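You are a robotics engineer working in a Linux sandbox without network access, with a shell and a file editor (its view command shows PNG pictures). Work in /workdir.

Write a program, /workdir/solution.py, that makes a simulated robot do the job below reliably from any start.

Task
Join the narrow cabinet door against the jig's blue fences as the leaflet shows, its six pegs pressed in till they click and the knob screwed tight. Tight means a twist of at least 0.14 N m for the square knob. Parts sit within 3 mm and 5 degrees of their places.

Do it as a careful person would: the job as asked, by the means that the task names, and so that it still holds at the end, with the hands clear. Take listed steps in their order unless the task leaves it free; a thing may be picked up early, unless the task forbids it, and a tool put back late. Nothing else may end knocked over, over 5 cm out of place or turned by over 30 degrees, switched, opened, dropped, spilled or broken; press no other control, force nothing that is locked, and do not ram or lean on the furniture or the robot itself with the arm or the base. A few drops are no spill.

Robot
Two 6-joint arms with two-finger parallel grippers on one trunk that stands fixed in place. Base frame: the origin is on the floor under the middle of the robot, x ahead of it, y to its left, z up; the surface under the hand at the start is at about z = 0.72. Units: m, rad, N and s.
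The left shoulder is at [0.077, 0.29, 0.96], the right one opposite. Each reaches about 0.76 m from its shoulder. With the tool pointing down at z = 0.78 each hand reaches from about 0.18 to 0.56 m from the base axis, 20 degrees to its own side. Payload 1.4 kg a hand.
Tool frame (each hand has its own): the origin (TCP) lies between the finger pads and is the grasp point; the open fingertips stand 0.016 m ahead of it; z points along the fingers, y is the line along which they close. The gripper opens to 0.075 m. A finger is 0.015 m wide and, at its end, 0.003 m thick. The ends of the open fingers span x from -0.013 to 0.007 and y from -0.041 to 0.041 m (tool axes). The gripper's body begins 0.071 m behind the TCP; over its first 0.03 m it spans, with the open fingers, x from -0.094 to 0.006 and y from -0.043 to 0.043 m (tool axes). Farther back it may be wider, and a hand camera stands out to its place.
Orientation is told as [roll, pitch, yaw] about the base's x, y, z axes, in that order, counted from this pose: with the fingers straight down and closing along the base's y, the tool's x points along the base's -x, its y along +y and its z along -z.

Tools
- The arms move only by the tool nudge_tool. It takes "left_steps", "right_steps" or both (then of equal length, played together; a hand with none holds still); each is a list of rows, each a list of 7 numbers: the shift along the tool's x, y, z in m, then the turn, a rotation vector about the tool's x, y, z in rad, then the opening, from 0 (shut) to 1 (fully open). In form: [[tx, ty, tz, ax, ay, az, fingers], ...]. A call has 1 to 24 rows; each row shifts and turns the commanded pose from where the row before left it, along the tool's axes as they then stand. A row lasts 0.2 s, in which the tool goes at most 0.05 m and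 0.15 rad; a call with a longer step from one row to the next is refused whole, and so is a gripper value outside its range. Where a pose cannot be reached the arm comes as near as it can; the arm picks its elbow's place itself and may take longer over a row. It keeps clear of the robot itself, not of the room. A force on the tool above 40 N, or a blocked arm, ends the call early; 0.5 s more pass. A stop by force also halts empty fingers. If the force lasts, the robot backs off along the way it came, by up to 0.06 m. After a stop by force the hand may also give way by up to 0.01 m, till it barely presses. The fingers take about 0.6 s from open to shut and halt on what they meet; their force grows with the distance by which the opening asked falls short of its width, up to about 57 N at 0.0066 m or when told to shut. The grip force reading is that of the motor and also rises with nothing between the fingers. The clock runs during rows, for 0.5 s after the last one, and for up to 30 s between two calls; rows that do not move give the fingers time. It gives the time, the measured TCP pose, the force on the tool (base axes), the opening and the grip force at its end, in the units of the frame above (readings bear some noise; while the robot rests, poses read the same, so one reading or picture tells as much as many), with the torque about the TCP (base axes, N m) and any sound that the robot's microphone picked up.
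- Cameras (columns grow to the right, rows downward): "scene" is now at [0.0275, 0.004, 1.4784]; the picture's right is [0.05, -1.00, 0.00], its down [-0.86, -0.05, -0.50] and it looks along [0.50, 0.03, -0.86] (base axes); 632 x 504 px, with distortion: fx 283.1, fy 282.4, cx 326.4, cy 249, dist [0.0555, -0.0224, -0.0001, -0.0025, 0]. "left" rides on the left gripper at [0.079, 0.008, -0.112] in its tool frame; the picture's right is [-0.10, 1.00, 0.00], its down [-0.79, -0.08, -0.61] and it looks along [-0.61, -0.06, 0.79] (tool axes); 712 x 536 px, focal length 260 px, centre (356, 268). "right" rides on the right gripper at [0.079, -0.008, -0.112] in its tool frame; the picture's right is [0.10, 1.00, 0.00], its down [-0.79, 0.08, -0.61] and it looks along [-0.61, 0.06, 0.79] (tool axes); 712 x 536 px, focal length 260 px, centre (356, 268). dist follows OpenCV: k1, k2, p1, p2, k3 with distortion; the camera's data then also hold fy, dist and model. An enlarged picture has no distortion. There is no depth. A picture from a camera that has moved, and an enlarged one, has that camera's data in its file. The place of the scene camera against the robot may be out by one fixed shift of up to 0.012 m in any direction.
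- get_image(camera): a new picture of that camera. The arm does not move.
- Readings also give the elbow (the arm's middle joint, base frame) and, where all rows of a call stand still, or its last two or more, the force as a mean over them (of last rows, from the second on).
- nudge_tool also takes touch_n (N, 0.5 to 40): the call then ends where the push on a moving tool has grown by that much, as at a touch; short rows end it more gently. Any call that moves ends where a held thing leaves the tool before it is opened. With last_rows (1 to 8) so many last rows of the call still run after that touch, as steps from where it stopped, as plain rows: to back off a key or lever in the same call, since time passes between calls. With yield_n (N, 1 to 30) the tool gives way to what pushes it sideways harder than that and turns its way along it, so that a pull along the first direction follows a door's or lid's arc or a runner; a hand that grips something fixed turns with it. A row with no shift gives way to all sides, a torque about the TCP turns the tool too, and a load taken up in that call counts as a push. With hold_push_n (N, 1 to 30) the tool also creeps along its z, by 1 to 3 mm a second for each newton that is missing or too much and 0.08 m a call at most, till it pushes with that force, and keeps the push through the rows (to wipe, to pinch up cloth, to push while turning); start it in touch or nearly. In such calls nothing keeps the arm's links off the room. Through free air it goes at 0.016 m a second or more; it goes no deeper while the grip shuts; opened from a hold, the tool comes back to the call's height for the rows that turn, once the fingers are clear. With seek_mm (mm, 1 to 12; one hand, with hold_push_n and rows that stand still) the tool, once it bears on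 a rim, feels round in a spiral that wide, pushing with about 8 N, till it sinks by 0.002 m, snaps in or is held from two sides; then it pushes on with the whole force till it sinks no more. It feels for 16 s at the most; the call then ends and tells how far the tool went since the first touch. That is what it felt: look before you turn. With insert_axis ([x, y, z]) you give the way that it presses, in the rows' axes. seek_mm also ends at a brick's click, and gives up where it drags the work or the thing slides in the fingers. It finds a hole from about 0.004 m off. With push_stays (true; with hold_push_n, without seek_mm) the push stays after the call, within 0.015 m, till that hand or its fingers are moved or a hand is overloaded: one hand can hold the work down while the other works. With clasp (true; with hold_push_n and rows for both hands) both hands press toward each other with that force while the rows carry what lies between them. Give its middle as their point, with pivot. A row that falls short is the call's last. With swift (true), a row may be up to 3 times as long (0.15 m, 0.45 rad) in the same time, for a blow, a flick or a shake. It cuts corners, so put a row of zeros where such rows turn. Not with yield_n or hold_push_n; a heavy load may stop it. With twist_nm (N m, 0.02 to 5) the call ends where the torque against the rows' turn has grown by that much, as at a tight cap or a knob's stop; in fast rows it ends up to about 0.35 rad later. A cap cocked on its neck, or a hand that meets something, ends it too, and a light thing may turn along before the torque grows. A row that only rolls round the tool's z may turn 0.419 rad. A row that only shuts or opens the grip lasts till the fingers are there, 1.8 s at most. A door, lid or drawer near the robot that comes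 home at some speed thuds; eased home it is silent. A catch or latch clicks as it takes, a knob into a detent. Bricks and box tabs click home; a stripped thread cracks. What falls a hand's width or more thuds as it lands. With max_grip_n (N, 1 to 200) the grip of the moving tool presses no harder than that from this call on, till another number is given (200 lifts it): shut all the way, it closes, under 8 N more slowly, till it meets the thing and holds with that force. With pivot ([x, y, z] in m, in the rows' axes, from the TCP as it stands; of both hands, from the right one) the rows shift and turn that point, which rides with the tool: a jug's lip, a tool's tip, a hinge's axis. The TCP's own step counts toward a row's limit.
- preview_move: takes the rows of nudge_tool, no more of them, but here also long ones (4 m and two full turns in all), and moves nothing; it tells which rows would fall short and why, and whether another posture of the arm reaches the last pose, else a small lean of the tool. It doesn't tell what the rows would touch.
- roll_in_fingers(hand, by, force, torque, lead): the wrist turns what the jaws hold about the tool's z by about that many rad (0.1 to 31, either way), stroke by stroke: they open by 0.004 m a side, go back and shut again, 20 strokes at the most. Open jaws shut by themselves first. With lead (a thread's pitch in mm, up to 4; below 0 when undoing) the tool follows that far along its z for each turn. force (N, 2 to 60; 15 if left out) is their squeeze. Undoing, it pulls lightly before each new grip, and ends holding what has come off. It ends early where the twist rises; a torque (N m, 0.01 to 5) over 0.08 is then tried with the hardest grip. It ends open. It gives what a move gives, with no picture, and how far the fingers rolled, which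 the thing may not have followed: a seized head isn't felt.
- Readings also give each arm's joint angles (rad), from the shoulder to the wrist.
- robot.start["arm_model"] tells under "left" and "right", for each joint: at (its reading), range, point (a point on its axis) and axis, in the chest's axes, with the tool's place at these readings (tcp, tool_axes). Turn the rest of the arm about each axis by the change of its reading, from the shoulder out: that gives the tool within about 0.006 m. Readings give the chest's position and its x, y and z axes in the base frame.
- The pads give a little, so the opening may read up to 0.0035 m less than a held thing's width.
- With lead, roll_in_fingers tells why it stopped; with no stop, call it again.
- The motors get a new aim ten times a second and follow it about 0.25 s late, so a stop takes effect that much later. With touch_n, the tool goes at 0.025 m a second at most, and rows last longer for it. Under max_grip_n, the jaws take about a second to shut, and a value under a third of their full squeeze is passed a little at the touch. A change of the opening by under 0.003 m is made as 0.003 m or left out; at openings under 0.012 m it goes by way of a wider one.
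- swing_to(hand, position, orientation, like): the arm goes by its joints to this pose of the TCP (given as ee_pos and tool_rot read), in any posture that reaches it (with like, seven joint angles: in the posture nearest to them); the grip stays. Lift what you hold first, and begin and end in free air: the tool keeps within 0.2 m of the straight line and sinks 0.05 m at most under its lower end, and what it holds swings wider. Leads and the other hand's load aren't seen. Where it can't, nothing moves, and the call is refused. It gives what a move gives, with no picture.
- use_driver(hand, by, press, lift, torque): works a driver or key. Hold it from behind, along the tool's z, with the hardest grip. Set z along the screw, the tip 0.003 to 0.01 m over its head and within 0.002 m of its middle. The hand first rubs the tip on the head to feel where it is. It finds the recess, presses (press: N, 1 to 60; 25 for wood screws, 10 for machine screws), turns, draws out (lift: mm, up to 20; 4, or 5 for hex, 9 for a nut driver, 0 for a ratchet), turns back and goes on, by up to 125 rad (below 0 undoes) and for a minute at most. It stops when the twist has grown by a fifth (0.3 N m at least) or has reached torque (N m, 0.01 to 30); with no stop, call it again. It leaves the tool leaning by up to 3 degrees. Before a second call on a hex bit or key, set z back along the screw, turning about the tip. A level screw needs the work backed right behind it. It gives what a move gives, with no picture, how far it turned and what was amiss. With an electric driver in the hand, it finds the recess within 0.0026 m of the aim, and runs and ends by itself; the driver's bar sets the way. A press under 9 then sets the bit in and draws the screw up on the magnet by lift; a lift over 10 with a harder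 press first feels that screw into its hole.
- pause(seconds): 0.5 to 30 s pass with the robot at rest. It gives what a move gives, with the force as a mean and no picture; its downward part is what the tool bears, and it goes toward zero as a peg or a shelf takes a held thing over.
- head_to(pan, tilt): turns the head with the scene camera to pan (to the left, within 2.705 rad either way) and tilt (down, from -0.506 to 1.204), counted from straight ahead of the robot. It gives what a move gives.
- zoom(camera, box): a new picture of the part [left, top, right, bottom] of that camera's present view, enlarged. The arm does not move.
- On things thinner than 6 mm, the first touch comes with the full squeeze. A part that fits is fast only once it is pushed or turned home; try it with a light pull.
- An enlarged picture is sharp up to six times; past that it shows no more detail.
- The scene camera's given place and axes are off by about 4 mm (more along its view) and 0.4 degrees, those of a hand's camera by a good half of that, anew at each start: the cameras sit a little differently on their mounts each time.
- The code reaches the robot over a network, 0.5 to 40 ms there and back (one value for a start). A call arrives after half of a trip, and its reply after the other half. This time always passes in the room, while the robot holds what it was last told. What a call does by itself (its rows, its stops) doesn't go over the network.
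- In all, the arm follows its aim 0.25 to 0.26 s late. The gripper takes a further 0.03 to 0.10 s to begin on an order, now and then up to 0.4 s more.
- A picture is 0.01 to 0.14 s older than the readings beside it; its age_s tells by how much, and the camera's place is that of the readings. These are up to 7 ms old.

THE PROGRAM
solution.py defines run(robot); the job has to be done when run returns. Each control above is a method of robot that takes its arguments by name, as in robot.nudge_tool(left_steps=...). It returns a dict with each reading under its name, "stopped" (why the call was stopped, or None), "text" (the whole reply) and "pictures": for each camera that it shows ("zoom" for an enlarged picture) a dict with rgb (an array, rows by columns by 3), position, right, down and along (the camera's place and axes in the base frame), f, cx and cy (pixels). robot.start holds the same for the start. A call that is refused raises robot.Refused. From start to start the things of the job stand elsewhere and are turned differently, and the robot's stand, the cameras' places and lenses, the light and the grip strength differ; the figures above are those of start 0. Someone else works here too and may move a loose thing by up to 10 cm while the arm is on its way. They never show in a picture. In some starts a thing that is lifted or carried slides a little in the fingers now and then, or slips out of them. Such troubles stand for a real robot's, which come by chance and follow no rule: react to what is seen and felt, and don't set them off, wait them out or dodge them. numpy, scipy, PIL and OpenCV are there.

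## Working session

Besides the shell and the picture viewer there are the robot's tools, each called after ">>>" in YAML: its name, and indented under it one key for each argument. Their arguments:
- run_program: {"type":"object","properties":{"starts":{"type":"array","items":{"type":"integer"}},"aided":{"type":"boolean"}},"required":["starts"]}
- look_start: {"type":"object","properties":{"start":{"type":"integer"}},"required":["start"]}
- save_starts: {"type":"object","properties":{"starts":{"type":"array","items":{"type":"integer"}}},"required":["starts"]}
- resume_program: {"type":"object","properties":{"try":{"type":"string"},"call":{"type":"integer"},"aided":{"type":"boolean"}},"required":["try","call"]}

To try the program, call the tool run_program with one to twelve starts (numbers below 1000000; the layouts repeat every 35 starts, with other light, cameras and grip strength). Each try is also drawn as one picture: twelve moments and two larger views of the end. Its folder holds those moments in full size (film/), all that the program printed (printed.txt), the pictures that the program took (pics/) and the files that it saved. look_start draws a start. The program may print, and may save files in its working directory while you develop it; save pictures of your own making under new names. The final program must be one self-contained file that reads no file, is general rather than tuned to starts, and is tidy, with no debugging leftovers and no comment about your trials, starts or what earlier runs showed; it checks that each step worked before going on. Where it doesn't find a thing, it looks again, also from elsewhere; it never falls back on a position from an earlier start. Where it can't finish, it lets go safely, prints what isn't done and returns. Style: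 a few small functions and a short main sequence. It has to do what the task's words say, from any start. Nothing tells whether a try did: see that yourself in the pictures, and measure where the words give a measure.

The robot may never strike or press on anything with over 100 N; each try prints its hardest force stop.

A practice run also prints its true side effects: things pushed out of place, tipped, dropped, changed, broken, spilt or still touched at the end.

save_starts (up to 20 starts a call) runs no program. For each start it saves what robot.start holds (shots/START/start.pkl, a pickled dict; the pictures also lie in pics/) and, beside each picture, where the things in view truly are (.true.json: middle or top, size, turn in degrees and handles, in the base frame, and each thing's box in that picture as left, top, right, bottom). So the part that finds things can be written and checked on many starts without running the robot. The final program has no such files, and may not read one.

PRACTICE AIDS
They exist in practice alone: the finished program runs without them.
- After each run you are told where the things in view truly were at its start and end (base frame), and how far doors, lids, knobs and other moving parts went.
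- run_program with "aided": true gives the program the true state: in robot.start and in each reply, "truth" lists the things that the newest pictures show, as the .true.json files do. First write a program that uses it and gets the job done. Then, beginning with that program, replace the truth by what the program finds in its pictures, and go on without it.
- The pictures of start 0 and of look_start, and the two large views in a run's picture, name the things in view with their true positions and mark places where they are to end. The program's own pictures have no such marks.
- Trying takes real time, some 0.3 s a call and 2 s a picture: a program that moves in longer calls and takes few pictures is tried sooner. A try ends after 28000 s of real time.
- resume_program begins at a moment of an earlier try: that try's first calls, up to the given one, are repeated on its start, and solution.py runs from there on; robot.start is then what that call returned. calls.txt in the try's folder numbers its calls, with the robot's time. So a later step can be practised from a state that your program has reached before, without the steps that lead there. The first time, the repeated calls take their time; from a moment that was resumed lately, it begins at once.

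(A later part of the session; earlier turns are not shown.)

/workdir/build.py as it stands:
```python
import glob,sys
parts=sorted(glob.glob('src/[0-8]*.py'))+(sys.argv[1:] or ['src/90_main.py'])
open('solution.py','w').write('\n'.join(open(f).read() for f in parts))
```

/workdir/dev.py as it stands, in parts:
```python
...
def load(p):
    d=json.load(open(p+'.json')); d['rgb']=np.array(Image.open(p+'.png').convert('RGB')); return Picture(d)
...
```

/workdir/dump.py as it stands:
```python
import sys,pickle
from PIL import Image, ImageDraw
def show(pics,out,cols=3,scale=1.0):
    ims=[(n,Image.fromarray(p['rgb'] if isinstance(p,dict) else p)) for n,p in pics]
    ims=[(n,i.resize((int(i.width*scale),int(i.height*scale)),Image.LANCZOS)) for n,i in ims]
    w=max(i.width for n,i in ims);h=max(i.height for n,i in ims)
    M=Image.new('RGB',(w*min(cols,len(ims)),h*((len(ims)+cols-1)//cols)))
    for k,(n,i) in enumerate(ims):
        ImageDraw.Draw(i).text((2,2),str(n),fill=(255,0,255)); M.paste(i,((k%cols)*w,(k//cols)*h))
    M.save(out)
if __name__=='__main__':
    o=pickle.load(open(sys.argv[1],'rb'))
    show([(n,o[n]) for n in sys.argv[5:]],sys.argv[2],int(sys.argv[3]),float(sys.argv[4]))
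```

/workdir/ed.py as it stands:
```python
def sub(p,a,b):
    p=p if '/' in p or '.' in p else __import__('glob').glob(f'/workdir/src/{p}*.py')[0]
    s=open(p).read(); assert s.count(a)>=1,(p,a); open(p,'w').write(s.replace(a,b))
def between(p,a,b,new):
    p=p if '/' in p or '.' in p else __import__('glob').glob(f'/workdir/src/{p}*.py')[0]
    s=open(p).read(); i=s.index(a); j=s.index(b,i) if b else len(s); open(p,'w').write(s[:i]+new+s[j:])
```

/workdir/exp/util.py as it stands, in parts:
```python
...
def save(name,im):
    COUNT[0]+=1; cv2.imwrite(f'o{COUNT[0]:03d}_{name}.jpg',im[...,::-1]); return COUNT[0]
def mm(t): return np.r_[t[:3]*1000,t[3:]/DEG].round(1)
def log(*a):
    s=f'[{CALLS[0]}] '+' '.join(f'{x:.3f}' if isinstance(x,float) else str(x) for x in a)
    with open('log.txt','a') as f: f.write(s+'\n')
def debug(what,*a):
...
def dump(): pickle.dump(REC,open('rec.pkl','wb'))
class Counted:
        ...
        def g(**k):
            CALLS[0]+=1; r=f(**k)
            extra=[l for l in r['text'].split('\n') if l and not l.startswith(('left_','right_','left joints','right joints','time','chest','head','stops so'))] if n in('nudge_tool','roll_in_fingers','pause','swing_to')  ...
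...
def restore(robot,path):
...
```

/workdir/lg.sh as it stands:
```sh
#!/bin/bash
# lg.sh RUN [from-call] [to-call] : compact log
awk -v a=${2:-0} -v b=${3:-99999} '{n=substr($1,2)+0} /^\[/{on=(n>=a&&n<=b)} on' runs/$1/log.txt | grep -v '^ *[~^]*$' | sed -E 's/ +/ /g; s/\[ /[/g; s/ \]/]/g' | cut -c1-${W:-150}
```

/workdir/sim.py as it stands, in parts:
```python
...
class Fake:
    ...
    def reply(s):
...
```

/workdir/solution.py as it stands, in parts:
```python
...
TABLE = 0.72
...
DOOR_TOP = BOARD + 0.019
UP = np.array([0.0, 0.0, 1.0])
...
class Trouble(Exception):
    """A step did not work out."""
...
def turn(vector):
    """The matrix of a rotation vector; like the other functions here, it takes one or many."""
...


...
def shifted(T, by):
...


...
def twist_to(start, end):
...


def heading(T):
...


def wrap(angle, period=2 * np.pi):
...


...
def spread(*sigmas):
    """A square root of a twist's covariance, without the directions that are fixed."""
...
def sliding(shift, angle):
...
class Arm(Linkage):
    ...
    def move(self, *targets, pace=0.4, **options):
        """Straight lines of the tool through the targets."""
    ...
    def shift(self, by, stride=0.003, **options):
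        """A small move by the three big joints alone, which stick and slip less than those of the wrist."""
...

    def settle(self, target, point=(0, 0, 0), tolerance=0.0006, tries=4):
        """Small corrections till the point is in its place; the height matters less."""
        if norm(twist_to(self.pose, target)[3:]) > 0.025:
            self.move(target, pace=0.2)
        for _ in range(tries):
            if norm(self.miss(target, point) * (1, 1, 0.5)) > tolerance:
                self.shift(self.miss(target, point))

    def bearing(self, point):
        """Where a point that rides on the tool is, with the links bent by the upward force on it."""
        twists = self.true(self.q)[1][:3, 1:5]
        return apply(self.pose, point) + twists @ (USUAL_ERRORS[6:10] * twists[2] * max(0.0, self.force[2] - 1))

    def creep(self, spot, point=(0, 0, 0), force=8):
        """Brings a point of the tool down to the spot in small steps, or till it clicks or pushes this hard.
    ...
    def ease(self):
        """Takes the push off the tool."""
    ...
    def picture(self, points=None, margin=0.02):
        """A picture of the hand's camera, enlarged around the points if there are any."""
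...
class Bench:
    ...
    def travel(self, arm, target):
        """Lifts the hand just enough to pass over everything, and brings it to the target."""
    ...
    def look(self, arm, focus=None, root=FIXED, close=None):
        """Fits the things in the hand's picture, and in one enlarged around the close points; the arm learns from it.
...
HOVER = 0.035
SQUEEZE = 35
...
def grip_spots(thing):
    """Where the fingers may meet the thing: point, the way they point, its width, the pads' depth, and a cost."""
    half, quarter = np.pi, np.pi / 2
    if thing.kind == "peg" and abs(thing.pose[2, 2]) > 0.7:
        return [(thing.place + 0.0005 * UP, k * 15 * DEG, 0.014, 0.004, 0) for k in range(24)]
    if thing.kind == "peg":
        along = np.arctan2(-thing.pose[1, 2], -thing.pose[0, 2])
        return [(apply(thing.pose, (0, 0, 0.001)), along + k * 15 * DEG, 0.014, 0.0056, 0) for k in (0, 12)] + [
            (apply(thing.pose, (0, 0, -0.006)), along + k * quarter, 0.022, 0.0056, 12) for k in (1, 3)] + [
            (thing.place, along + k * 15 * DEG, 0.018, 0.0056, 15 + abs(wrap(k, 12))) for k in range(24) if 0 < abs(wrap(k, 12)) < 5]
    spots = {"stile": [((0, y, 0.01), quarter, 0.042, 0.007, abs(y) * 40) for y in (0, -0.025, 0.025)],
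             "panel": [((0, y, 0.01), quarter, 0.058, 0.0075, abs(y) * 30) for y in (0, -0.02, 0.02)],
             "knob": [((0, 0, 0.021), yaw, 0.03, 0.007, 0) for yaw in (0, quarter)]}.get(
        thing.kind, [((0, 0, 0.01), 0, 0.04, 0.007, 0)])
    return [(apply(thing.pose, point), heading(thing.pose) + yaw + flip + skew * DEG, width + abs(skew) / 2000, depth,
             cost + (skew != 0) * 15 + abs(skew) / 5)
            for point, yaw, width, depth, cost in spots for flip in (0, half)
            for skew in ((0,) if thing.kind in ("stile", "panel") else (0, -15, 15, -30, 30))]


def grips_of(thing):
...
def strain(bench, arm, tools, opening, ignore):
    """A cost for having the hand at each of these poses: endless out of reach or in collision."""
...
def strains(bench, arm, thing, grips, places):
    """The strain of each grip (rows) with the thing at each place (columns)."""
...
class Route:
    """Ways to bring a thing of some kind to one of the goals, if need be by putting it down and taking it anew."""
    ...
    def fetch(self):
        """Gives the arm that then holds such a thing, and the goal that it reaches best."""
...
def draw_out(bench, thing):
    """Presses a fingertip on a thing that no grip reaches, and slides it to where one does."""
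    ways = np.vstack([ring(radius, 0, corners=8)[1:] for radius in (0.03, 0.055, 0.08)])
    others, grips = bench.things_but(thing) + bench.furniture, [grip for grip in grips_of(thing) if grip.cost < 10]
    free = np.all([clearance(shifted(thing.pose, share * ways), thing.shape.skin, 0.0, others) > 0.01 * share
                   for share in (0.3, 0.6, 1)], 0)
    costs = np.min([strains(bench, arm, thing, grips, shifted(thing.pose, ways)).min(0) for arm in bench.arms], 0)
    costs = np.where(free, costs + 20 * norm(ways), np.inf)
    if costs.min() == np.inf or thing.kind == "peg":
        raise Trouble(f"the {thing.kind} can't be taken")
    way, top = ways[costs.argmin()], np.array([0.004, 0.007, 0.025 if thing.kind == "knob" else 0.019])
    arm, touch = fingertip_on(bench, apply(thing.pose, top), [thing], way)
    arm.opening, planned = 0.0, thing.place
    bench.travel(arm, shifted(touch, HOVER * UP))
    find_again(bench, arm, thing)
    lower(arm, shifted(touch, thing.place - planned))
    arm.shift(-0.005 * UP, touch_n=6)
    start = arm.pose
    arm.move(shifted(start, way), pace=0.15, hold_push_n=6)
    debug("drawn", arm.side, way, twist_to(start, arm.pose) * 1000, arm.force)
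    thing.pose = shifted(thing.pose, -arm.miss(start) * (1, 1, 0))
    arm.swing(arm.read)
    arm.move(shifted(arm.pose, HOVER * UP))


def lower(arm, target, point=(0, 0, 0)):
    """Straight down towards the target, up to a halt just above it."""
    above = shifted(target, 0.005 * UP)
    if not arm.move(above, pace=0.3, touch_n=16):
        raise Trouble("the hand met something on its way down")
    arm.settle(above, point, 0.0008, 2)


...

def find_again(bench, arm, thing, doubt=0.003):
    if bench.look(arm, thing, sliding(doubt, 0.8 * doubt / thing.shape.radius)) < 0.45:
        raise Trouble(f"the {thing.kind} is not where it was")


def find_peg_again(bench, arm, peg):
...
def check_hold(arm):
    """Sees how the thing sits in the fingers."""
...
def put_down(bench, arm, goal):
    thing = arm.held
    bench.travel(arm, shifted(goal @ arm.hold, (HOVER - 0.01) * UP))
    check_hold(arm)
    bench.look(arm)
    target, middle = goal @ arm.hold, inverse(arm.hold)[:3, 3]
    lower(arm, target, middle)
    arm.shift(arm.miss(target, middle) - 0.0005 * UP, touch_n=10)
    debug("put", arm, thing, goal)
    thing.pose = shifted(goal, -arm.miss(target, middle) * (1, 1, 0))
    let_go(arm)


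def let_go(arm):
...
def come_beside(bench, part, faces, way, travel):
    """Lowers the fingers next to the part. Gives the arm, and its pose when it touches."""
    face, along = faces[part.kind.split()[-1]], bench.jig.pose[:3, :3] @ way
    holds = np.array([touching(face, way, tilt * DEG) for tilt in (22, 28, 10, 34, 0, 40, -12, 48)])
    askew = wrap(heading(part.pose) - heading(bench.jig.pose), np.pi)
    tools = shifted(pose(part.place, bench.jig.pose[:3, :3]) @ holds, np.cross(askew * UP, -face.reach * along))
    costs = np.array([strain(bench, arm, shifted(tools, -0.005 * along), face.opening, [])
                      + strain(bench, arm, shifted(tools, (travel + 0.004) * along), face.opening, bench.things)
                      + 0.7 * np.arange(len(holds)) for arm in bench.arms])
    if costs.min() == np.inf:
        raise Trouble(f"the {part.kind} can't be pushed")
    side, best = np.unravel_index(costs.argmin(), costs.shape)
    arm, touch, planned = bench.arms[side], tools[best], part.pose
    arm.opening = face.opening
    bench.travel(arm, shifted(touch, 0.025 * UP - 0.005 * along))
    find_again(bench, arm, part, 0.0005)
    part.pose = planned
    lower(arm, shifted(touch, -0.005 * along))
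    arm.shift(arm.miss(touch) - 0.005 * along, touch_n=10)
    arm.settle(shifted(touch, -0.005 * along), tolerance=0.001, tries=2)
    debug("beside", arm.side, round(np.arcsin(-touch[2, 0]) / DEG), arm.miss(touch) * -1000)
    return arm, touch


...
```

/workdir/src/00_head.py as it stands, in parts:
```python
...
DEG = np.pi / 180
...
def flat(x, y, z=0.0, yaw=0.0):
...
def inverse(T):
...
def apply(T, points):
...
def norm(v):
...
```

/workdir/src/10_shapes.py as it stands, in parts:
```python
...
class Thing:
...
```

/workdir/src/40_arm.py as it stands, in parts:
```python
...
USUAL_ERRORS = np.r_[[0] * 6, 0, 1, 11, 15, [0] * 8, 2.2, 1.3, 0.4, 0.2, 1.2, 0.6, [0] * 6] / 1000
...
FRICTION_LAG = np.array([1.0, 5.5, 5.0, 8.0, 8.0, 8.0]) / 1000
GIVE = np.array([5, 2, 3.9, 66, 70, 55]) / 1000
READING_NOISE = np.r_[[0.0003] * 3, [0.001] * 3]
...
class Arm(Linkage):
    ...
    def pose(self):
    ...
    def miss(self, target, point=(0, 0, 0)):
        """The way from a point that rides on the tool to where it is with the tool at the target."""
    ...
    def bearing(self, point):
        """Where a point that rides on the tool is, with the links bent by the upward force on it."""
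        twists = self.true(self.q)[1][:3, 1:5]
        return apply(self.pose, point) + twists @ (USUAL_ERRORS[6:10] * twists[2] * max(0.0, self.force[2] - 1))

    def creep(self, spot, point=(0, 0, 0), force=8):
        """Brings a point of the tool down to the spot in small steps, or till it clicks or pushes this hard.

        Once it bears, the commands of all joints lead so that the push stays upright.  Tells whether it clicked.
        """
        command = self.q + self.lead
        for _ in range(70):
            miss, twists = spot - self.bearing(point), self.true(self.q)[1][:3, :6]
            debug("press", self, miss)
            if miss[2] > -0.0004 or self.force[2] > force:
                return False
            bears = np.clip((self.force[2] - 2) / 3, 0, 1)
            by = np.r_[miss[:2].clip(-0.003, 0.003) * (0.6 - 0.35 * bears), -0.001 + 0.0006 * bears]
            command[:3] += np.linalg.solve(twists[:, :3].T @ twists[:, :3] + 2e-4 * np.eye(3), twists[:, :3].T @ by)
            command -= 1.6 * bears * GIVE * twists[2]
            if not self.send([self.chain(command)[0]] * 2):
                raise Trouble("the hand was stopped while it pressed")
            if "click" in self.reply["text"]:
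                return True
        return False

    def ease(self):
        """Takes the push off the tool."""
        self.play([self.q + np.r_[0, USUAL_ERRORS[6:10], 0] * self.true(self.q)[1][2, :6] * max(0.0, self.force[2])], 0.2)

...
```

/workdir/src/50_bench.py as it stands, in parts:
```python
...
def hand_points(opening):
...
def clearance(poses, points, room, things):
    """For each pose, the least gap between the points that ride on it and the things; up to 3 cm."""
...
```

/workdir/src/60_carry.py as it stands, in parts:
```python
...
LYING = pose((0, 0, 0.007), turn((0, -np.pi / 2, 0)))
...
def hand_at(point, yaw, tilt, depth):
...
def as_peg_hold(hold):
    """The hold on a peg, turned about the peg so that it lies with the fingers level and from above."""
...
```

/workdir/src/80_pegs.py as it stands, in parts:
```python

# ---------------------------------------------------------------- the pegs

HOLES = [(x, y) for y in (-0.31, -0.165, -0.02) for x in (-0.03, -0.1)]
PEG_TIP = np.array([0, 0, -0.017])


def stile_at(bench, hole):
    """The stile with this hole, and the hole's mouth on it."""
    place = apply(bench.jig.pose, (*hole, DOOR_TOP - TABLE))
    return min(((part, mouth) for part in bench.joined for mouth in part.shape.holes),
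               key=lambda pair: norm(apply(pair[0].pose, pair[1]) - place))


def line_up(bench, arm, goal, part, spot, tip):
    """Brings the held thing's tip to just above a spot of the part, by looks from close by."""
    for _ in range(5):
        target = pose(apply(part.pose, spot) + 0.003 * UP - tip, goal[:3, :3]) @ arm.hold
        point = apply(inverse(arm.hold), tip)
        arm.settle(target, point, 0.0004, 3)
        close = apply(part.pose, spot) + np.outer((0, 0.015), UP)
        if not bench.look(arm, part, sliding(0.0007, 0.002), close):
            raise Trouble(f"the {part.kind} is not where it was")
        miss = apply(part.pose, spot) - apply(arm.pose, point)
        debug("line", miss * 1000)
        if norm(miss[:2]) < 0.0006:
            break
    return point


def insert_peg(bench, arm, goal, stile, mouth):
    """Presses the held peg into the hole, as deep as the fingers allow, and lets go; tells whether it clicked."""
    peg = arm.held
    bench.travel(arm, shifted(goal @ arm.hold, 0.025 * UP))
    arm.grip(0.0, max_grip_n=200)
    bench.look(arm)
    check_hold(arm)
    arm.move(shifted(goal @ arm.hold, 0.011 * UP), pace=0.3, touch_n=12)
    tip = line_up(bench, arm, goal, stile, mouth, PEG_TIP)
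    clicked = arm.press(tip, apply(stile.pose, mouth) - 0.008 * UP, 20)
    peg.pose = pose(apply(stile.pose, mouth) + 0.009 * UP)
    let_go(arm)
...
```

```bash
cd /workdir; W=230 ./lg.sh 028_start20 | grep -v shift | sed 's/flex//' | awk '!/press/ || NR%2==0' | head -150
```

```text
[445] missing []
[445] plan peg right 2.830 2.703
[447] o1 look right 0.79 arm [1.3 -0.4 -0. -0.1 0.1 -0.1]
[447] o2 peg 0.85 [0.5 0.2 0. 0. 0. -0.4]
[453] o3 look right 0.84 arm [-0. 0.5 0.5 -0. -0.1 0.] peg 0.82 [-0. -0. 0.]
[454] grasp right peg [0.55 -0.22 0.74] tilt 30 miss [-0.1 0.2 -0. -0.1 1. -0.] [-1.7 -1. 0.3]
[457] o4 hold peg 0.82 w12.6 [0.3 0. 1. -0.2 1.7 0.1]
[460] o5 look right 0.81 arm [0.2 0.1 0.4 0. 0. -0.1]
[461] o6 hold peg 0.88 w12.2 [-0.2 0. 0.3 -0.1 0.2 0.]
[462] press [1.9 0.4 -5.5]  [0. 0. 0.] [2.2 1.4 -0.4] 
[464] press [-0.4 -0.3 -7.2]  [0. 0. 0.] [-0.6 0.6 0.3] 
[466] press [0.1 0.5 -3.9]  [0. 0. 0.] [0.7 0.2 0.9] 
[468] press [-0.2 0.2 -3.4]  [0. 0. 0.] [-2.5 -0.1 0.1] 
[470] press [0.9 1.1 1.7]  [0. 0. 0.] [0.9 1.5 0.3] 
[472] o7 look right 0.85 arm [0.2 0.2 0. 0. -0. 0.] stile 0.90 [-0.3 0.4 0.]
[472] press [0.5 1.3 -19.4]  [0. 0. 0.] [0.9 1.5 0.3] 
[474] press [0.4 1.2 -19.3]  [0. 0. 0.] [-1.3 -1.6 -0.6] 
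[476] press [-2.6 -0.9 -19.8]  [0. 0. 0.] [-2.5 -0.8 0.7] 
[478] press [-0.1 0.3 -16.3]  [0. 0. 0.] [-0.6 -0.9 0.3] 
[480] press [0.1 0.1 -14.4]  [0. 0. 0.] [-2.6 -1.2 1.1] 
[482] press [-0.6 -0.7 -13.2]  [0.4 0.2 0.3] [-2. -1. 2.5] 
[484] press [-0.3 -0.4 -12.]  [0.2 0.1 0.1] [-4.8 -2. 1.7] 
[486] press [-0.7 -0.6 -10.5]  [0.8 0.5 0.6] [-2.5 -1.3 4.2] 
[488] press [-0.4 -0.6 -9.4]  [0.7 0.4 0.5] [-3.1 -1.2 3.7] 
[490] press [-0.5 -0.5 -8.]  [1.3 0.7 0.8] [-1.5 -0.6 6.] 
[492] press [-1.6 -1.1 -7.4]  [2.5 1.3 1.6] [0.5 1.4 10.5] 
[494] o8 LOAD [0.5 1.4 10.5] 0.89 seen  [1.6 0.4 2.3] model [2.5 1.3 1.6] tip-hole [0.7 0.2 -7.9] rot [0.2 -0.3 -0.] lead [-0. 15. 5. 63. 2. -4.]
[494] turned [0.1 0.2 0.3]
[495] press [-0.5 -0. -5.5]  [2.1 1.1 1.3] [-1.5 -0.7 8.9] 
[497] press [-1.2 -0.6 -5.9]  [3.6 1.9 2.3] [1.2 0.1 15.] 
[499] press [0. -0.3 -4.]  [3.5 1.9 2.2] [-1.5 -1. 14.7] 
[501] > heard: snap
[502] press [0.2 -0.2 -0.2]  [3.8 2.1 2.4] [0.7 -1. 16.1] 
[504] o9 LOAD [0.7 -1. 16.1] 0.88 seen  [4.9 2.1 5.5] model [3.8 2.1 2.4] tip-hole [0.9 0.3 -12.7] rot [0.6 -1. -0.1] lead [-1. 23. 18. 129. 7. -2.]
[504] turned [0.1 0.2 0.4]
[506] o10 LOAD [0.7 -1. 16.1] 0.88 seen  [4.9 2.1 5.5] model [3.8 2.1 2.4] tip-hole [0.9 0.3 -12.7] rot [0.6 -1. -0.1] lead [-1. 23. 18. 129. 7. -2.]
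[506] turned [0.1 0.2 0.4]
[506] press [0.2 -0.2 -0.2]  [3.8 2.1 2.4] [0.7 -1. 16.1] 
[508] o11 LOAD [0.7 -1. 16.1] 0.88 seen  [4.9 2.2 5.5] model [3.8 2.1 2.4] tip-hole [0.9 0.3 -12.7] rot [0.6 -1. -0.1] lead [-1. 23. 18. 129. 7. -2.]
[508] turned [0.1 0.2 0.4]
[511] o12 LOAD [-4. -1.8 1.8] 0.87 seen  [0.5 0.2 0.6] model [0.2 0.1 0.1] tip-hole [0.9 0.3 -12.8] rot [0. 0. -0.] lead [2. -1. 13. -16. 1. -2.]
[515] o13 look right 0.84 arm [0.3 -0.5 -0. -0. 0. -0.1] peg 0.85 [0.3 -0.1 0.]
[515] proud -0.153
[515] PEG (-0.03, -0.31) 92.060
[515] plan peg right 2.787 2.705
[517] o14 look right 0.86 arm [0.7 -1.5 0.2 -0.1 -0.1 -0.2]
[517] o15 peg 0.79 [-0.1 0.4 0. 0. 0. 0.1]
[523] o16 look right 0.82 arm [0.7 -0.3 0.4 0.1 -0. -0.1] peg 0.71 [0. 0.1 0.]
[524] grasp right peg [0.6 -0.18 0.74] tilt 30 miss [-0. -0.1 -0.3 -0.1 0.9 0.] [-2.9 -0.8 0.8]
[527] o17 hold peg 0.90 w12.6 [-0.3 0. 0.9 -0.1 1.8 0.]
[530] o18 look right 0.83 arm [0.2 0.2 -0.5 0. -0. -0.1]
[531] o19 hold peg 0.77 w12.2 [-0.3 0. 0.5 0. -0.2 -0.]
[533] press [0.6 0.3 -2.8]  [0. 0. 0.] [-1.5 -1. 0.3] 
[535] press [0.5 0.2 -1.6]  [0. 0. 0.] [-1.2 -0.3 0.5] 
[538] o20 look right 0.84 arm [-0.2 0.7 0.5 0. -0.1 0.1] stile 0.91 [0.1 0.3 0.]
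[539] press [1. 0.1 -19.3]  [0. 0. 0.] [-2.6 -1.1 0.6] 
[541] press [-0.2 -0. -17.5]  [0. 0. 0.] [-0.6 -0.1 0.4] 
[543] press [-1.9 -0.9 -16.]  [0. 0. 0.] [-1.7 -0.6 0.1] 
[545] press [-0.2 -0.1 -14.5]  [0. 0. 0.] [0.6 -1. 0.2] 
[547] press [-0.4 -0.7 -14.]  [0.2 0.1 0.1] [-0.7 -0.1 1.6] 
[549] press [-1. -0.7 -12.6]  [0.6 0.4 0.4] [-3.3 -2. 3.4] 
[551] press [-1.6 -0.9 -11.3]  [1.5 0.9 0.9] [-1.1 0.4 7.] 
[553] press [-1. -0.6 -9.2]  [1.2 0.7 0.7] [-0.2 -0.3 5.5] 
[555] press [-1.4 -0.9 -8.2]  [2.1 1.3 1.2] [0. 0. 9.2] 
[557] o21 LOAD [0. 0. 9.2] 0.84 seen  [1.3 0.8 1.7] model [2.1 1.3 1.2] tip-hole [0.7 0.4 -7.4] rot [0.2 -0.2 -0.] lead [-0. 10. 10. 53. 1. -5.]
[557] turned [0.1 0.2 0.3]
[558] press [-1.9 -1.2 -7.7]  [2.9 1.7 1.7] [-0.2 -0.5 12.1] 
[560] press [-0.6 -0.5 -6.4]  [2.5 1.5 1.4] [-0.5 0.2 10.7] 
[562] press [-0.1 -0.1 -5.3]  [3. 1.8 1.7] [-0.9 -0.3 13.] 
[564] press [-0.5 -0.4 -5.]  [4. 2.4 2.3] [-0.4 -0.3 16.9] 
[565] > heard: snap
[565] press [0.7 0.3 -1.]  [2.9 1.7 1.6] [2.3 1.4 12.3] snap
[567] press [0.4 -0.2 -0.2]  [4.2 2.5 2.4] [1.7 0.2 17.6] 
[569] o22 LOAD [1.7 0.2 17.6] 0.84 seen  [5.2 2.7 5.3] model [4.2 2.5 2.4] tip-hole [0.6 0.4 -12.8] rot [0.7 -1. -0.1] lead [-2. 23. 13. 148. 4. -6.]
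[569] turned [0.3 -0. 0.3]
[571] o23 LOAD [1.7 0.2 17.6] 0.84 seen  [5.2 2.7 5.3] model [4.2 2.5 2.4] tip-hole [0.6 0.4 -12.8] rot [0.7 -1. -0.1] lead [-2. 23. 13. 148. 4. -6.]
[571] turned [0.2 -0. 0.3]
[571] press [0.4 -0.2 -0.2]  [4.2 2.5 2.4] [1.7 0.2 17.6] 
[573] o24 LOAD [1.7 0.2 17.6] 0.84 seen  [5.2 2.7 5.3] model [4.2 2.5 2.4] tip-hole [0.6 0.4 -12.8] rot [0.7 -1. -0.1] lead [-2. 23. 13. 148. 4. -6.]
[573] turned [0.2 -0. 0.3]
[576] o25 LOAD [-2.6 -1.9 0.1] 0.85 seen  [1. -0.1 1.4] model [0. 0. 0.] tip-hole [0.7 0.4 -12.9] rot [0.1 -0. -0.1] lead [-2. 3. 6. -11. -1. -1.]
[580] o26 look right 0.86 arm [0.7 -0.4 -0.1 0.1 -0.1 -0.1] peg 0.77 [-0.1 -0.3 0.]
[580] proud -0.330
[580] PEG (-0.1, -0.31) 172.854
[580] plan peg right 3.695 3.442
[582] o27 look right 0.85 arm [0.5 -0.4 -0. -0.1 0.3 0.1]
[582] o28 peg 0.88 [-0.4 -0.3 0. 0. 0. -0.7]
[587] o29 look right 0.83 arm [-0. -0.1 0.4 -0. 0.2 -0.] peg 0.85 [-0.1 -0.1 -2.4]
[591] grasp right peg [0.45 -0.12 0.73] tilt -37 miss [0.9 0.1 0.6 0.2 0.3 -0.1] [2.8 0.2 -0.3]
[594] o30 hold peg 0.91 w12.6 [0.1 -0. -0.1 -0. 2.2 0.]
[598] o31 look right 0.91 arm [0.6 -0.4 0.5 0.1 0. -0.1]
[599] o32 hold peg 0.91 w12.2 [0. -0. 0. -0.1 -0.2 0.1]
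[601] press [0.2 0.6 -1.8]  [0. 0. 0.] [-2.9 -2.7 0.4] 
[603] press [0.2 0.3 -0.1]  [0.1 0.1 0.1] [-2.7 -2.2 1.2] 
[605] o33 look right 0.88 arm [-0.3 0.3 0. -0. -0. -0.] stile 0.92 [0.2 -0.2 -0.]
[605] press [0.6 -0.1 -21.1]  [0.1 0.1 0.1] [-2.7 -2.2 1.2] 
[607] press [0.2 -0.8 -18.9]  [0. 0. 0.] [-2.7 -1.5 0.7] 
[609] press [0.7 -0.3 -17.9]  [0. 0. 0.] [-1. -0.3 0.7] 
[611] press [0.4 -0.4 -15.2]  [0. 0. 0.] [-2.3 -2.4 0.8] 
[613] press [-0.3 -0.3 -13.9]  [0. 0. 0.] [-2.6 -1.3 1.] 
[615] press [-1.3 -0.8 -13.6]  [0.6 0.5 0.8] [-4.8 -3. 2.8] 
[617] press [-0.6 -0.7 -12.6]  [0.7 0.5 0.9] [-3.4 -2.8 2.9] 
[619] press [-0.8 -0.6 -11.8]  [0.9 0.6 1.1] [-0.8 -0.4 3.5] 
[621] press [-0.7 -0.8 -9.6]  [1. 0.7 1.3] [-0.2 -0.1 3.8] 
[623] press [0.2 -0.2 -8.3]  [0.8 0.6 1.1] [0.4 0.7 3.4] 
[625] press [-1.1 -1.1 -8.6]  [2.5 1.8 3.2] [1. 1.2 8.1] 
[628] o34 LOAD [1.2 2.3 9.5] 0.87 seen  [2.5 1.5 4.3] model [3. 2.2 3.8] tip-hole [0.2 0.2 -8.5] rot [0.4 -0.8 -0.2] lead [-1. 12. 9. 137. -7. -3.]
[628] turned [0.3 -0.5 0.3]
[628] press [-0.7 -0.9 -7.]  [3. 2.2 3.8] [1.2 2.3 9.5] 
[630] press [1.4 0.1 -4.2]  [2.4 1.8 3.] [2.2 2.2 7.8] 
[632] press [1. -0.1 -2.9]  [3.2 2.3 3.9] [3.9 2.4 9.9] 
[634] press [0.6 -0.7 -2.6]  [4. 2.9 4.9] [3. 3.1 12.2] 
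[636] press [0.9 -0.4 -0.4]  [5.7 4.2 6.8] [2.3 0.9 17.] 
[638] o35 LOAD [2.3 0.9 17.] 0.85 seen  [6.7 4.1 11.8] model [5.7 4.2 6.8] tip-hole [0.1 0.3 -10.6] rot [1. -1.5 -0.4] lead [-2. 25. 24. 261. -5. -2.]
[638] turned [0.3 -0.1 0.5]
[640] o36 LOAD [2.3 0.9 17.] 0.85 seen  [6.7 4.1 11.8] model [5.7 4.2 6.8] tip-hole [0.1 0.3 -10.6] rot [1. -1.5 -0.4] lead [-2. 25. 24. 261. -5. -2.]
[640] turned [0.3 -0.1 0.5]
[640] press [0.9 -0.4 -0.4]  [5.7 4.2 6.8] [2.3 0.9 17.] 
[642] o37 LOAD [2.3 0.9 17.] 0.86 seen  [6.7 4.1 11.8] model [5.7 4.2 6.8] tip-hole [0.1 0.3 -10.6] rot [1. -1.5 -0.4] lead [-2. 25. 24. 261. -5. -2.]
[642] turned [0.3 -0.1 0.5]
[645] o38 LOAD [-3.7 -2.8 4.4] 0.85 seen  [1.7 0.3 2.1] model [1.2 0.9 1.6] tip-hole [1. 0.7 -10.6] rot [0.1 -0.2 -0.2] lead [-1. 8. 1. -10. -4. -3.]
[649] o39 look right 0.90 arm [0.6 -0. -0.2 0. 0.2 -0.1] peg 0.84 [0.4 0.2 0.]
[649] proud 1.476
[649] PEG (-0.03, -0.165) 279.209
```

```bash
cd /workdir
python - <<'EOF'
exec(open('ed.py').read())
sub('40','''            bears = np.clip((self.force[2] - 2) / 3, 0, 1)
            by = np.r_[miss[:2].clip(-0.003, 0.003) * (0.6 - 0.35 * bears), -0.001 + 0.0006 * bears]
''','''            bears = np.clip((self.force[2] - 2) / 3, 0, 1)
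            by = np.r_[miss[:2].clip(-0.003, 0.003) * (0.6 - 0.35 * bears), -0.0004 - (0.0006 - norm(miss[:2]) / 3).clip(0) * (1 - bears)]
''')
sub('40','''if "click" in self.reply["text"]:''','''if "snap" in self.reply["text"] or "click" in self.reply["text"]:''')
sub('40','''        return apply(self.pose, point) + twists @ (USUAL_ERRORS[6:10] * twists[2] * max(0.0, self.force[2] - 1))''',
'''        return apply(self.pose, point) + twists @ (FLEX[1:5] * twists[2] * max(0.0, self.force[2] - 1))''')
sub('40','''self.q + np.r_[0, USUAL_ERRORS[6:10], 0] * self.true''','''self.q + FLEX * self.true''')
sub('40','GIVE = np.array([5, 2, 3.9, 66, 70, 55]) / 1000','FLEX = np.array([0, 0.3, 1.5, 11, 15, 0]) / 1000\nGIVE = FLEX + 1 / np.array([200, 500, 340, 18, 18, 18])')
EOF
cat > t_g.py <<'EOF'
exec(open('dev.py').read())
stile=Thing('stile',pose((0.009,0,-0.019)))
for up in (0.001,0.002,0.003,0.004):
  peg=Thing('peg',flat(0,0,0)@LYING)
  for tilt in (-40,-37,-33,-28):
    along=np.arctan2(-peg.pose[1,2],-peg.pose[0,2]); out=[]
    for k in (0,12):
        H=hand_at(apply(peg.pose,(0,0,up)),along+k*15*DEG,tilt*DEG,0.0056); hold=as_peg_hold(inverse(peg.pose)@H)
        tool=pose((0,0,0.005))@hold
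        if tool[2,2]<-0.4:
            A=apply(hold,[(0.0055,0,0.016),(-0.0052,0,0.015)])*1000
            out.append((k,round(clearance(tool[None],*hand_points(0.014),[stile])[0]*1000,1),A[:,[0,2]].round(1).tolist()))
    print(up,tilt,out)
EOF
python t_g.py
```

```text
0.001 -40 [(12, np.float64(-1.7), [[0.5, -6.7], [-5.6, 2.1]])]
0.001 -37 [(12, np.float64(-1.1), [[0.0, -6.1], [-5.6, 3.1]])]
0.001 -33 [(12, np.float64(-1.4), [[-0.6, -6.4], [-5.6, 3.1]])]
0.001 -28 [(12, np.float64(-1.7), [[-1.5, -6.7], [-5.6, 3.2]])]
0.002 -40 [(12, np.float64(-0.7), [[0.5, -5.7], [-5.6, 3.1]])]
0.002 -37 [(12, np.float64(-0.1), [[0.0, -5.1], [-5.6, 4.1]])]
0.002 -33 [(12, np.float64(-0.4), [[-0.6, -5.4], [-5.6, 4.1]])]
0.002 -28 [(12, np.float64(-0.7), [[-1.5, -5.7], [-5.6, 4.2]])]
0.003 -40 [(12, np.float64(0.3), [[0.5, -4.7], [-5.6, 4.1]])]
0.003 -37 [(12, np.float64(0.9), [[0.0, -4.1], [-5.6, 5.1]])]
0.003 -33 [(12, np.float64(0.6), [[-0.6, -4.4], [-5.6, 5.1]])]
0.003 -28 [(12, np.float64(0.3), [[-1.5, -4.7], [-5.6, 5.2]])]
0.004 -40 [(12, np.float64(1.3), [[0.5, -3.7], [-5.6, 5.1]])]
0.004 -37 [(12, np.float64(1.9), [[0.0, -3.1], [-5.6, 6.1]])]
0.004 -33 [(12, np.float64(1.6), [[-0.6, -3.4], [-5.6, 6.1]])]
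0.004 -28 [(12, np.float64(1.3), [[-1.5, -3.7], [-5.6, 6.2]])]
```

```bash
cd /workdir; cat > t_f.py <<'EOF'
import pickle,glob,numpy as np
np.set_printoptions(precision=1,suppress=True,linewidth=200)
for p in sorted(glob.glob('runs/02[1-3]*/rec.pkl')):
    R=pickle.load(open(p,'rb'))
    for side in('left','right'):
        F=np.array([r['reply'][side+'_ft_force'] for r in R if r['side']==side and r['pose'][2,3]>0.765 and r['pose'][2,3]<0.83])
        M=np.array([r['reply'][side+'_moment'] for r in R if r['side']==side and r['pose'][2,3]>0.765 and r['pose'][2,3]<0.83])
        if len(F)>5: print(p,side,len(F),'Fz pct',np.percentile(F[:,2],[0,5,50,95,100]),'Fx',np.percentile(F[:,0],[5,95]),'Mz',np.percentile(M[:,2],[0,5,95,100])*100)
EOF
python t_f.py; grep -n "hold_push\|mean" runs/028_start20/calls.txt | head -3
```

```text
runs/021_start0/rec.pkl left 32 Fz pct [-3.  -1.9  0.2  9.6 13.5] Fx [-5.3  2.7] Mz [-10.   -4.9  14.7  18. ]
runs/021_start0/rec.pkl right 9 Fz pct [-1.7 -1.4 -0.4  0.4  0.6] Fx [-2.9  3.1] Mz [-3.  -2.2  2.6  3. ]
runs/021_start4/rec.pkl left 36 Fz pct [-1.9 -1.6 -0.5  1.4  1.6] Fx [-2.   1.7] Mz [-6.  -4.2  4.2  5. ]
runs/021_start6/rec.pkl left 44 Fz pct [-1.8 -1.4 -0.7  1.1  1.7] Fx [-2.2  1.9] Mz [-6.  -5.8  2.   4. ]
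runs/021_start6/rec.pkl right 8 Fz pct [-1.1 -1.1 -0.2  0.3  0.4] Fx [-1.1  3.1] Mz [-5.  -3.6  4.7  5. ]
runs/021_start8/rec.pkl left 49 Fz pct [-2.4 -1.7 -0.1  1.6  1.8] Fx [-1.8  1. ] Mz [-8.  -5.6  4.6  5. ]
runs/023_start0/rec.pkl left 26 Fz pct [-2.5 -1.4 -0.4  1.2  1.5] Fx [-2.1  2.5] Mz [-4. -4.  2.  4.]
runs/023_start17/rec.pkl left 28 Fz pct [-3.2 -1.9 -0.1  1.   1.2] Fx [-1.6  1. ] Mz [-14.   -3.6   2.    4. ]
runs/023_start17/rec.pkl right 9 Fz pct [-1.8 -1.6  0.8  1.6  1.7] Fx [-0.2  1.3] Mz [-2.  -2.   2.2  3. ]
runs/023_start20/rec.pkl left 51 Fz pct [-3.1 -2.1 -0.4  1.3  1.8] Fx [-2.5  2. ] Mz [-5.  -3.5  2.5  5. ]
runs/023_start20/rec.pkl right 18 Fz pct [-2.4 -1.8 -0.2  0.8  1.1] Fx [-2.8  3.1] Mz [-5.  -4.2  3.   3. ]
```

```bash
cd /workdir; python - <<'EOF'
exec(open('ed.py').read())
sub('60','return [(thing.place + 0.0005 * UP, k * 15 * DEG','return [(thing.place + 0.001 * UP, k * 15 * DEG')
sub('60','apply(thing.pose, (0, 0, 0.001)), along','apply(thing.pose, (0, 0, 0.0036)), along')
between('60','def lower(arm, target','def find_again(','''def lower(arm, target, point=(0, 0, 0), force=8):
    """Straight down till a point that rides on the tool is where the target has it; the last of the way slowly."""
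    if not arm.move(shifted(target, 0.007 * UP), pace=0.3, touch_n=16):
        raise Trouble("the hand met something on its way down")
    arm.creep(apply(target, point), point, force)


def pick(bench, arm, thing, grip):
    """Takes the thing and lifts it; tells False if a close look shows that it lies otherwise than planned."""
    planned = hover(bench, arm, thing, grip)
    if thing.kind == "peg":
        find_peg_again(bench, arm, thing)
    else:
        find_again(bench, arm, thing)
    change = twist_to(planned, thing.pose @ grip.hold)
    if norm(change[:3]) > 0.008 or norm(change[3:]) > 0.25:
        return False
    close_on(bench, arm, thing, grip)
    arm.move(shifted(arm.pose, HOVER * UP))
    check_hold(arm)
    return True


def hover(bench, arm, thing, grip):
    arm.opening = min(0.075, grip.opening + 0.016 * (thing.kind == "peg"))
    bench.travel(arm, shifted(thing.pose @ grip.hold, (HOVER + 0.01) * UP))
    return thing.pose @ grip.hold


def close_on(bench, arm, thing, grip):
    target = thing.pose @ grip.hold
    gaps = [bench.gaps(target[None], grip.opening + extra, [thing])[0] for extra in (0, 0.005, 0.01)]
    arm.opening = min(0.075, grip.opening + 0.005 * (np.array(gaps[1:]) > min(gaps[0], 0.002) - 1e-4).sum())
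    arm.move(shifted(target, 0.025 * UP))
    if thing.kind == "peg":
        lower(arm, shifted(target, 0.008 * UP))
        bench.look(arm, thing, sliding(0.001, 0.05 * (abs(thing.pose[2, 2]) < 0.7)), apply(thing.pose, thing.shape.points))
        target = thing.pose @ grip.hold
        arm.creep(target[:3, 3])
    else:
        lower(arm, target)
    debug("grasp", arm, thing, target)
    if norm(arm.miss(target)) > 0.004:
        raise Trouble(f"the fingers don't get round the {thing.kind}")
    arm.grip(0.0, max_grip_n=SQUEEZE)
    arm.held, arm.hold, arm.origin = thing, inverse(thing.pose) @ arm.pose, thing.pose
    if thing.kind == "peg" and grip.cost < 10:
        arm.hold = as_peg_hold(arm.hold)
    arm.hold = arm.hold @ pose((0, inverse(arm.hold)[1, 3] - inverse(grip.hold)[1, 3], 0))


''')
sub('60','''    lower(arm, target, middle)
    arm.shift(arm.miss(target, middle) - 0.0005 * UP, touch_n=10)
''','''    lower(arm, shifted(target, -0.0005 * UP), middle, 4)
''')
sub('60','''    lower(arm, shifted(touch, thing.place - planned))
    arm.shift(-0.005 * UP, touch_n=6)
''','''    lower(arm, shifted(touch, thing.place - planned - 0.002 * UP), force=4)
''')
sub('70','''    lower(arm, shifted(touch, -0.005 * along))
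    arm.shift(arm.miss(touch) - 0.005 * along, touch_n=10)
    arm.settle(shifted(touch, -0.005 * along), tolerance=0.001, tries=2)
''','''    lower(arm, shifted(touch, -0.005 * along))
''')
between('40','    def settle(self','    def bearing(','')
open('src/80_pegs.py','w').write('''
# ---------------------------------------------------------------- the pegs

HOLES = [(x, y) for y in (-0.31, -0.165, -0.02) for x in (-0.03, -0.1)]
PEG_TIP = np.array([0, 0, -0.017])


def bring_over(bench, arm, goal, part, spot, tip):
    """Brings the held thing's tip to just above a spot of the part. Gives the spot, and the tip in the tool's frame."""
    above = pose(apply(part.pose, spot) + 0.005 * UP - tip, goal[:3, :3])
    bench.travel(arm, shifted(above @ arm.hold, 0.018 * UP))
    bench.look(arm, part, sliding(0.002, 0.005))
    check_hold(arm)
    point = apply(inverse(arm.hold), tip)
    lower(arm, pose(apply(part.pose, spot) + 0.005 * UP - tip, goal[:3, :3]) @ arm.hold, point)
    if not bench.look(arm, part, sliding(0.0007, 0.002), apply(part.pose, spot) + np.outer((0, 0.015), UP)):
        raise Trouble(f"the {part.kind} is not where it was")
    return apply(part.pose, spot), point


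def insert_peg(bench, stile, mouth):
    """Fetches a peg and sets its tip in the hole; gives the arm that holds it."""
    goals = [flat(*apply(stile.pose, mouth) + 0.005 * UP, yaw) for yaw in np.arange(24) * 15 * DEG]
    arm, goal = Route(bench, "peg", goals).fetch()
    arm.grip(0.0, max_grip_n=200)
    for _ in range(3):
        hole, tip = bring_over(bench, arm, goal, stile, mouth, PEG_TIP)
        arm.creep(hole - 0.004 * UP, tip, 6)
        if arm.bearing(tip)[2] < hole[2] - 0.002:
            return arm
    raise Trouble("the peg does not find its hole")


def take_again(bench, peg, stile, mouth):
    """Takes hold of a peg that stands in its hole; gives the arm."""
    grips = grips_of(peg)
    seated = pose(apply(stile.pose, mouth) + 0.005 * UP, peg.pose[:3, :3])
    costs = np.array([strains(bench, arm, peg, grips, seated[None])[:, 0] + [grip.cost for grip in grips] for arm in bench.arms])
    side, best = np.unravel_index(costs.argmin(), costs.shape)
    arm = bench.arms[side]
    hover(bench, arm, peg, grips[best])
    peg_height(bench, arm, peg, stile, mouth)
    close_on(bench, arm, peg, grips[best])
    arm.grip(0.0, max_grip_n=200)
    return arm


def peg_height(bench, arm, peg, stile, mouth):
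    """How far the head of the peg in this hole stands off the stile."""
    peg.pose = pose((*apply(stile.pose, mouth)[:2], peg.place[2]), turn(heading(peg.pose) * UP))
    root = spread(0.0007, 0.0007, 0.003, 0.02, 0.02, 0)
    if bench.look(arm, peg, root, apply(peg.pose, peg.shape.points)) < 0.45:
        raise Trouble("the peg is not in its hole")
    debug("proud", (peg.place[2] - 0.005 - DOOR_TOP) * 1000)
    return peg.place[2] - 0.005 - DOOR_TOP


def set_peg(bench, hole):
    """Presses a peg into the hole till it clicks; one that stays proud is taken higher up and pressed again."""
    place = apply(bench.jig.pose, (*hole, DOOR_TOP - TABLE))
    stile, mouth = min(((part, mouth) for part in bench.joined for mouth in part.shape.holes),
                       key=lambda pair: norm(apply(pair[0].pose, pair[1]) - place))
    peg = next((peg for peg in bench.loose if norm(peg.place - place - 0.007 * UP) < 0.008 and peg.pose[2, 2] > 0.9), None)
    for count in range(3):
        arm = take_again(bench, peg, stile, mouth) if peg else insert_peg(bench, stile, mouth)
        peg, place = arm.held, apply(stile.pose, mouth)
        clicked = arm.creep(place - 0.03 * UP, apply(inverse(arm.hold), PEG_TIP), 31)
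        debug("clicked", clicked, arm.force)
        arm.ease()
        peg.pose = pose(place + (0.005 if clicked else 0.007) * UP)
        let_go(arm)
        if peg_height(bench, arm, peg, stile, mouth) < (0.0013 if clicked else 0.0005 * count):
            bench.loose.remove(peg)
            bench.joined.append(peg)
            return
    raise Trouble("the peg does not go home")
''')
open('src/85_knob.py','w').write('''
# ---------------------------------------------------------------- the knob

STUD_TOP = np.array([0, 0, 0.031])
STEP = 15 * DEG


def about(place, angle):
    """A clockwise turn about the upright through this place."""
    return flat(*place, -angle) @ pose(-place)


def sweep(bench, arm, knob, tool):
    """Through how many steps the hand can turn the knob from this pose on, and at what strain."""
    costs = strain(bench, arm, np.array([about(knob.place, k * STEP) @ tool for k in range(13)]), 0.055, [knob])
    count = int(np.argmax(np.r_[costs, np.inf] > 7)) - 1
    return count, costs[:count + 1].mean() if count > 0 else np.inf


def best_stroke(bench, knob):
    """The arm, grip and number of steps of the longest easy turn."""
    grips = [grip._replace(opening=0.055) for grip in grips_of(knob) if grip.cost < 10 and grip.hold[2, 0] <= 1e-6]
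    options = [(arm, grip, *sweep(bench, arm, knob, knob.pose @ grip.hold)) for arm in bench.arms for grip in grips]
    return max(options, key=lambda o: min(o[2], 7) + 0.2 * o[2] - 0.3 * o[3] + 3 * o[1].hold[2, 0] + (o[0] is bench.active))[:3]


def knob_height(bench, arm, knob):
    if bench.look(arm, knob, spread(0.0015, 0.0015, 0.0015, 0.02, 0.02, 0.1), apply(knob.pose, knob.shape.points)) < 0.45:
        raise Trouble("the knob is not on its stud")
    return knob.place[2] - DOOR_TOP
''')
EOF
cat > exp/e10.py <<'EOF'
def stroke(bench,arm,knob,steps,pace=0.4,**o):
    start=arm.pose; c=knob.place
    for part in np.array_split(np.arange(1,steps+1),max(1,steps//3)):
        ok=arm.move(*[about(c,k*STEP)@start for k in part],pace=pace,twist_nm=0.12)
        a=-wrap(heading(arm.pose)-heading(start))
        r=arm.stopped or arm.reply
        log('  turn',round(a/DEG),'off',mm(twist_to(about(c,a)@start,arm.pose)),arm.force,r[arm.side+'_moment'],'w',arm.width,r['stopped'])
        if not ok: break
    knob.pose=about(c,a)@knob.pose
    return ok
def run(robot):
    try:
        b=restore(robot,'/workdir/runs/023_start20/cp_frame.pkl')
        rail=next(t for t in b.joined if t.kind=='knob rail')
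        goals=[flat(*apply(rail.pose,STUD_TOP),yaw) for yaw in np.arange(24)*STEP]
        arm,goal=Route(b,'knob',goals).fetch(); knob=arm.held
        opts=[(sweep(b,arm,Thing('knob',g),g@arm.hold),g) for g in goals]; log([o[0][0] for o in opts])
        (n,_),goal=max(opts,key=lambda o:min(o[0][0],8)-0.3*o[0][1])
        top,tip=bring_over(b,arm,goal,rail,STUD_TOP,np.zeros(3))
        arm.creep(top-0.012*UP,tip,4); log('on stud',(arm.bearing(tip)-top)*1000,arm.force)
        knob.pose=pose(arm.bearing(tip),(arm.pose@inverse(arm.hold))[:3,:3])
        save('on',arm.picture(top+np.outer((-.012,.03),UP),0.02).rgb)
        stroke(b,arm,knob,n); save('on',arm.picture(top+np.outer((-.012,.03),UP),0.02).rgb)
        arm.ease(); let_go(arm); log('height',knob_height(b,arm,knob)*1000,mm(twist_to(flat(*top),knob.pose)))
        for k in range(8):
            arm,grip,n=best_stroke(b,knob); log('stroke',arm.side,n,np.arcsin(-grip.hold[2,0])/DEG)
            hover(b,arm,knob,grip); h=knob_height(b,arm,knob); log('height',h*1000,mm(twist_to(flat(*top),knob.pose)))
            close_on(b,arm,knob,grip); ok=stroke(b,arm,knob,n); 
            if not ok: break
            let_go(arm)
    except Exception as e:
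        log(traceback.format_exc()); print('FAILED',repr(e))
    dump()
EOF
python build.py exp/util.py exp/e10.py; python -c "import ast;ast.parse(open('solution.py').read())"
```

```text
(no output)
```

>>> resume_program:
  try: "023_start20"
  call: 445

```text
start 20: the program ran to its end; ended at 629 s after 19 calls; force stops 0; side effects: none; picture: runs/029_start20/film.png
truly, at the start (base frame, m): door stile middle [0.412, 0.113, 0.729], turned -91.0 degrees; door stile middle [0.339, 0.1, 0.729], turned 94.0 degrees; door rail middle [0.525, 0.454, 0.729], turned -93.0 degrees; door rail middle [0.659, 0.377, 0.729], turned 144.0 degrees; knob rail middle [0.407, 0.398, 0.735], turned -125.0 degrees; raised panel middle [0.566, -0.322, 0.729], turned 42.0 degrees; raised panel middle [0.428, -0.269, 0.729], turned -43.0 degrees; walnut peg middle [0.452, -0.114, 0.727], turned -171.0 degrees; walnut peg middle [0.513, -0.181, 0.727], turned 109.0 degrees; walnut peg middle [0.55, -0.226, 0.737], turned -90.0 degrees; walnut peg middle [0.655, -0.116, 0.727], turned -154.0 degrees; walnut peg middle [0.6, -0.18, 0.737], turned -90.0 degrees; walnut peg middle [0.692, -0.203, 0.727], turned 99.0 degrees; square knob middle [0.646, 0.479, 0.732], turned -8.0 degrees; peg holder middle [0.575, -0.18, 0.729], turned -90.0 degrees
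truly, at the end (base frame, m): door stile middle [0.604, 0.11, 0.741], turned -90.0 degrees; door stile middle [0.516, 0.11, 0.741], turned 90.0 degrees; door rail middle [0.56, 0.11, 0.741], turned -90.0 degrees; door rail middle [0.56, 0.255, 0.741], turned 90.0 degrees; knob rail middle [0.56, -0.035, 0.747], turned -90.0 degrees; raised panel middle [0.561, 0.038, 0.741], turned 90.0 degrees; raised panel middle [0.56, 0.183, 0.741], turned -90.0 degrees; walnut peg middle [0.452, -0.114, 0.727], turned -171.0 degrees; walnut peg middle [0.513, -0.181, 0.727], turned 109.0 degrees; walnut peg middle [0.55, -0.226, 0.737], turned -90.0 degrees; walnut peg middle [0.655, -0.116, 0.727], turned -154.0 degrees; walnut peg middle [0.692, -0.203, 0.727], turned 99.0 degrees; square knob middle [0.613, 0.402, 0.735], turned 24.0 degrees; leaflet middle [0.825, 0.054, 0.853], turned -83.0 degrees
truly, parts that move: right hall chest top drawer slides from 0 (shut) to 250 (open) mm: 0 at the start, 0 to 0 on the way, 0 at the end
FAILED Trouble('the hand was stopped on its way')
```

```bash
cd /workdir; W=230 ./lg.sh 029_start20 | head -60; ls runs/029_start20
```

```text
[445] plan knob left 28.583 18.307
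[447] o1 look left 0.62 arm [-0.1 -0.1 1. 0.1 -0. 0.] knob 0.62 [0.7 0.7 -1.4]
[449] press [-1.8 0. -8.1] flex [0. 0. 0.] [-2.2 -0.4 0.9] 
[450] press [1. 0.4 -3.5] flex [0. 0. 0.] [2.1 -0.5 0.4] 
[451] press [0.7 0.3 -3.4] flex [0. 0. 0.] [-0.5 -0.7 0.] 
[452] press [-2.1 -0.2 -6.3] flex [0.1 0.1 0.2] [-1.4 0.3 1.4] 
[453] press [-3.6 -1. -7.] flex [0. 0. 0.] [-2.3 -0.4 0.9] 
[454] press [0.5 -0.2 -2.3] flex [0. 0. 0.] [1.9 -1.1 0.4] 
[455] press [1. 0.1 -1.5] flex [0. 0. 0.] [1.8 0.4 0.3] 
[456] press [1. 0. -1.2] flex [0. 0. 0.] [-1.1 -0.4 0.4] 
[457] press [-1.3 -0. -3.6] flex [0. 0. 0.] [-0.1 -0.1 0.] 
[458] press [-1.3 -0. -3.5] flex [0. 0. 0.] [-1.8 0.6 0.5] 
[459] press [2.9 0.4 1.1] flex [0. 0. 0.] [2. -0.7 -0.4] 
[459] grasp left knob [0.65 0.48 0.72] tilt 50 miss [-2.9 -0.4 -1.1 -0.2 0.6 -0.2] [2. -0.7 -0.4]
[462] o2 hold knob 0.58 w29.5 [-1.9 0.8 -0.5 -0.4 -0.8 1.]
[463] > stopped in row 7 (left hand): the held thing left the tool; the commanded pose is now the measured one
[464] Traceback (most recent call last):
 File "solution.py", line 1768, in run
 arm,goal=Route(b,'knob',goals).fetch(); knob=arm.held
 File "solution.py", line 1273, in fetch
 put_down(self.bench, arm, places[onward.argmin()] if onward.min() < np.inf else arm.origin)
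 File "solution.py", line 1405, in put_down
 bench.travel(arm, shifted(goal @ arm.hold, (HOVER - 0.01) * UP))
 File "solution.py", line 1057, in travel
 raise Trouble("the hand was stopped on its way")
<run_path>.Trouble: the hand was stopped on its way
calls.txt
film
film.png
log.txt
o001_look.jpg
o002_hold.jpg
pics
printed.txt
rec.pkl
solution.py
```

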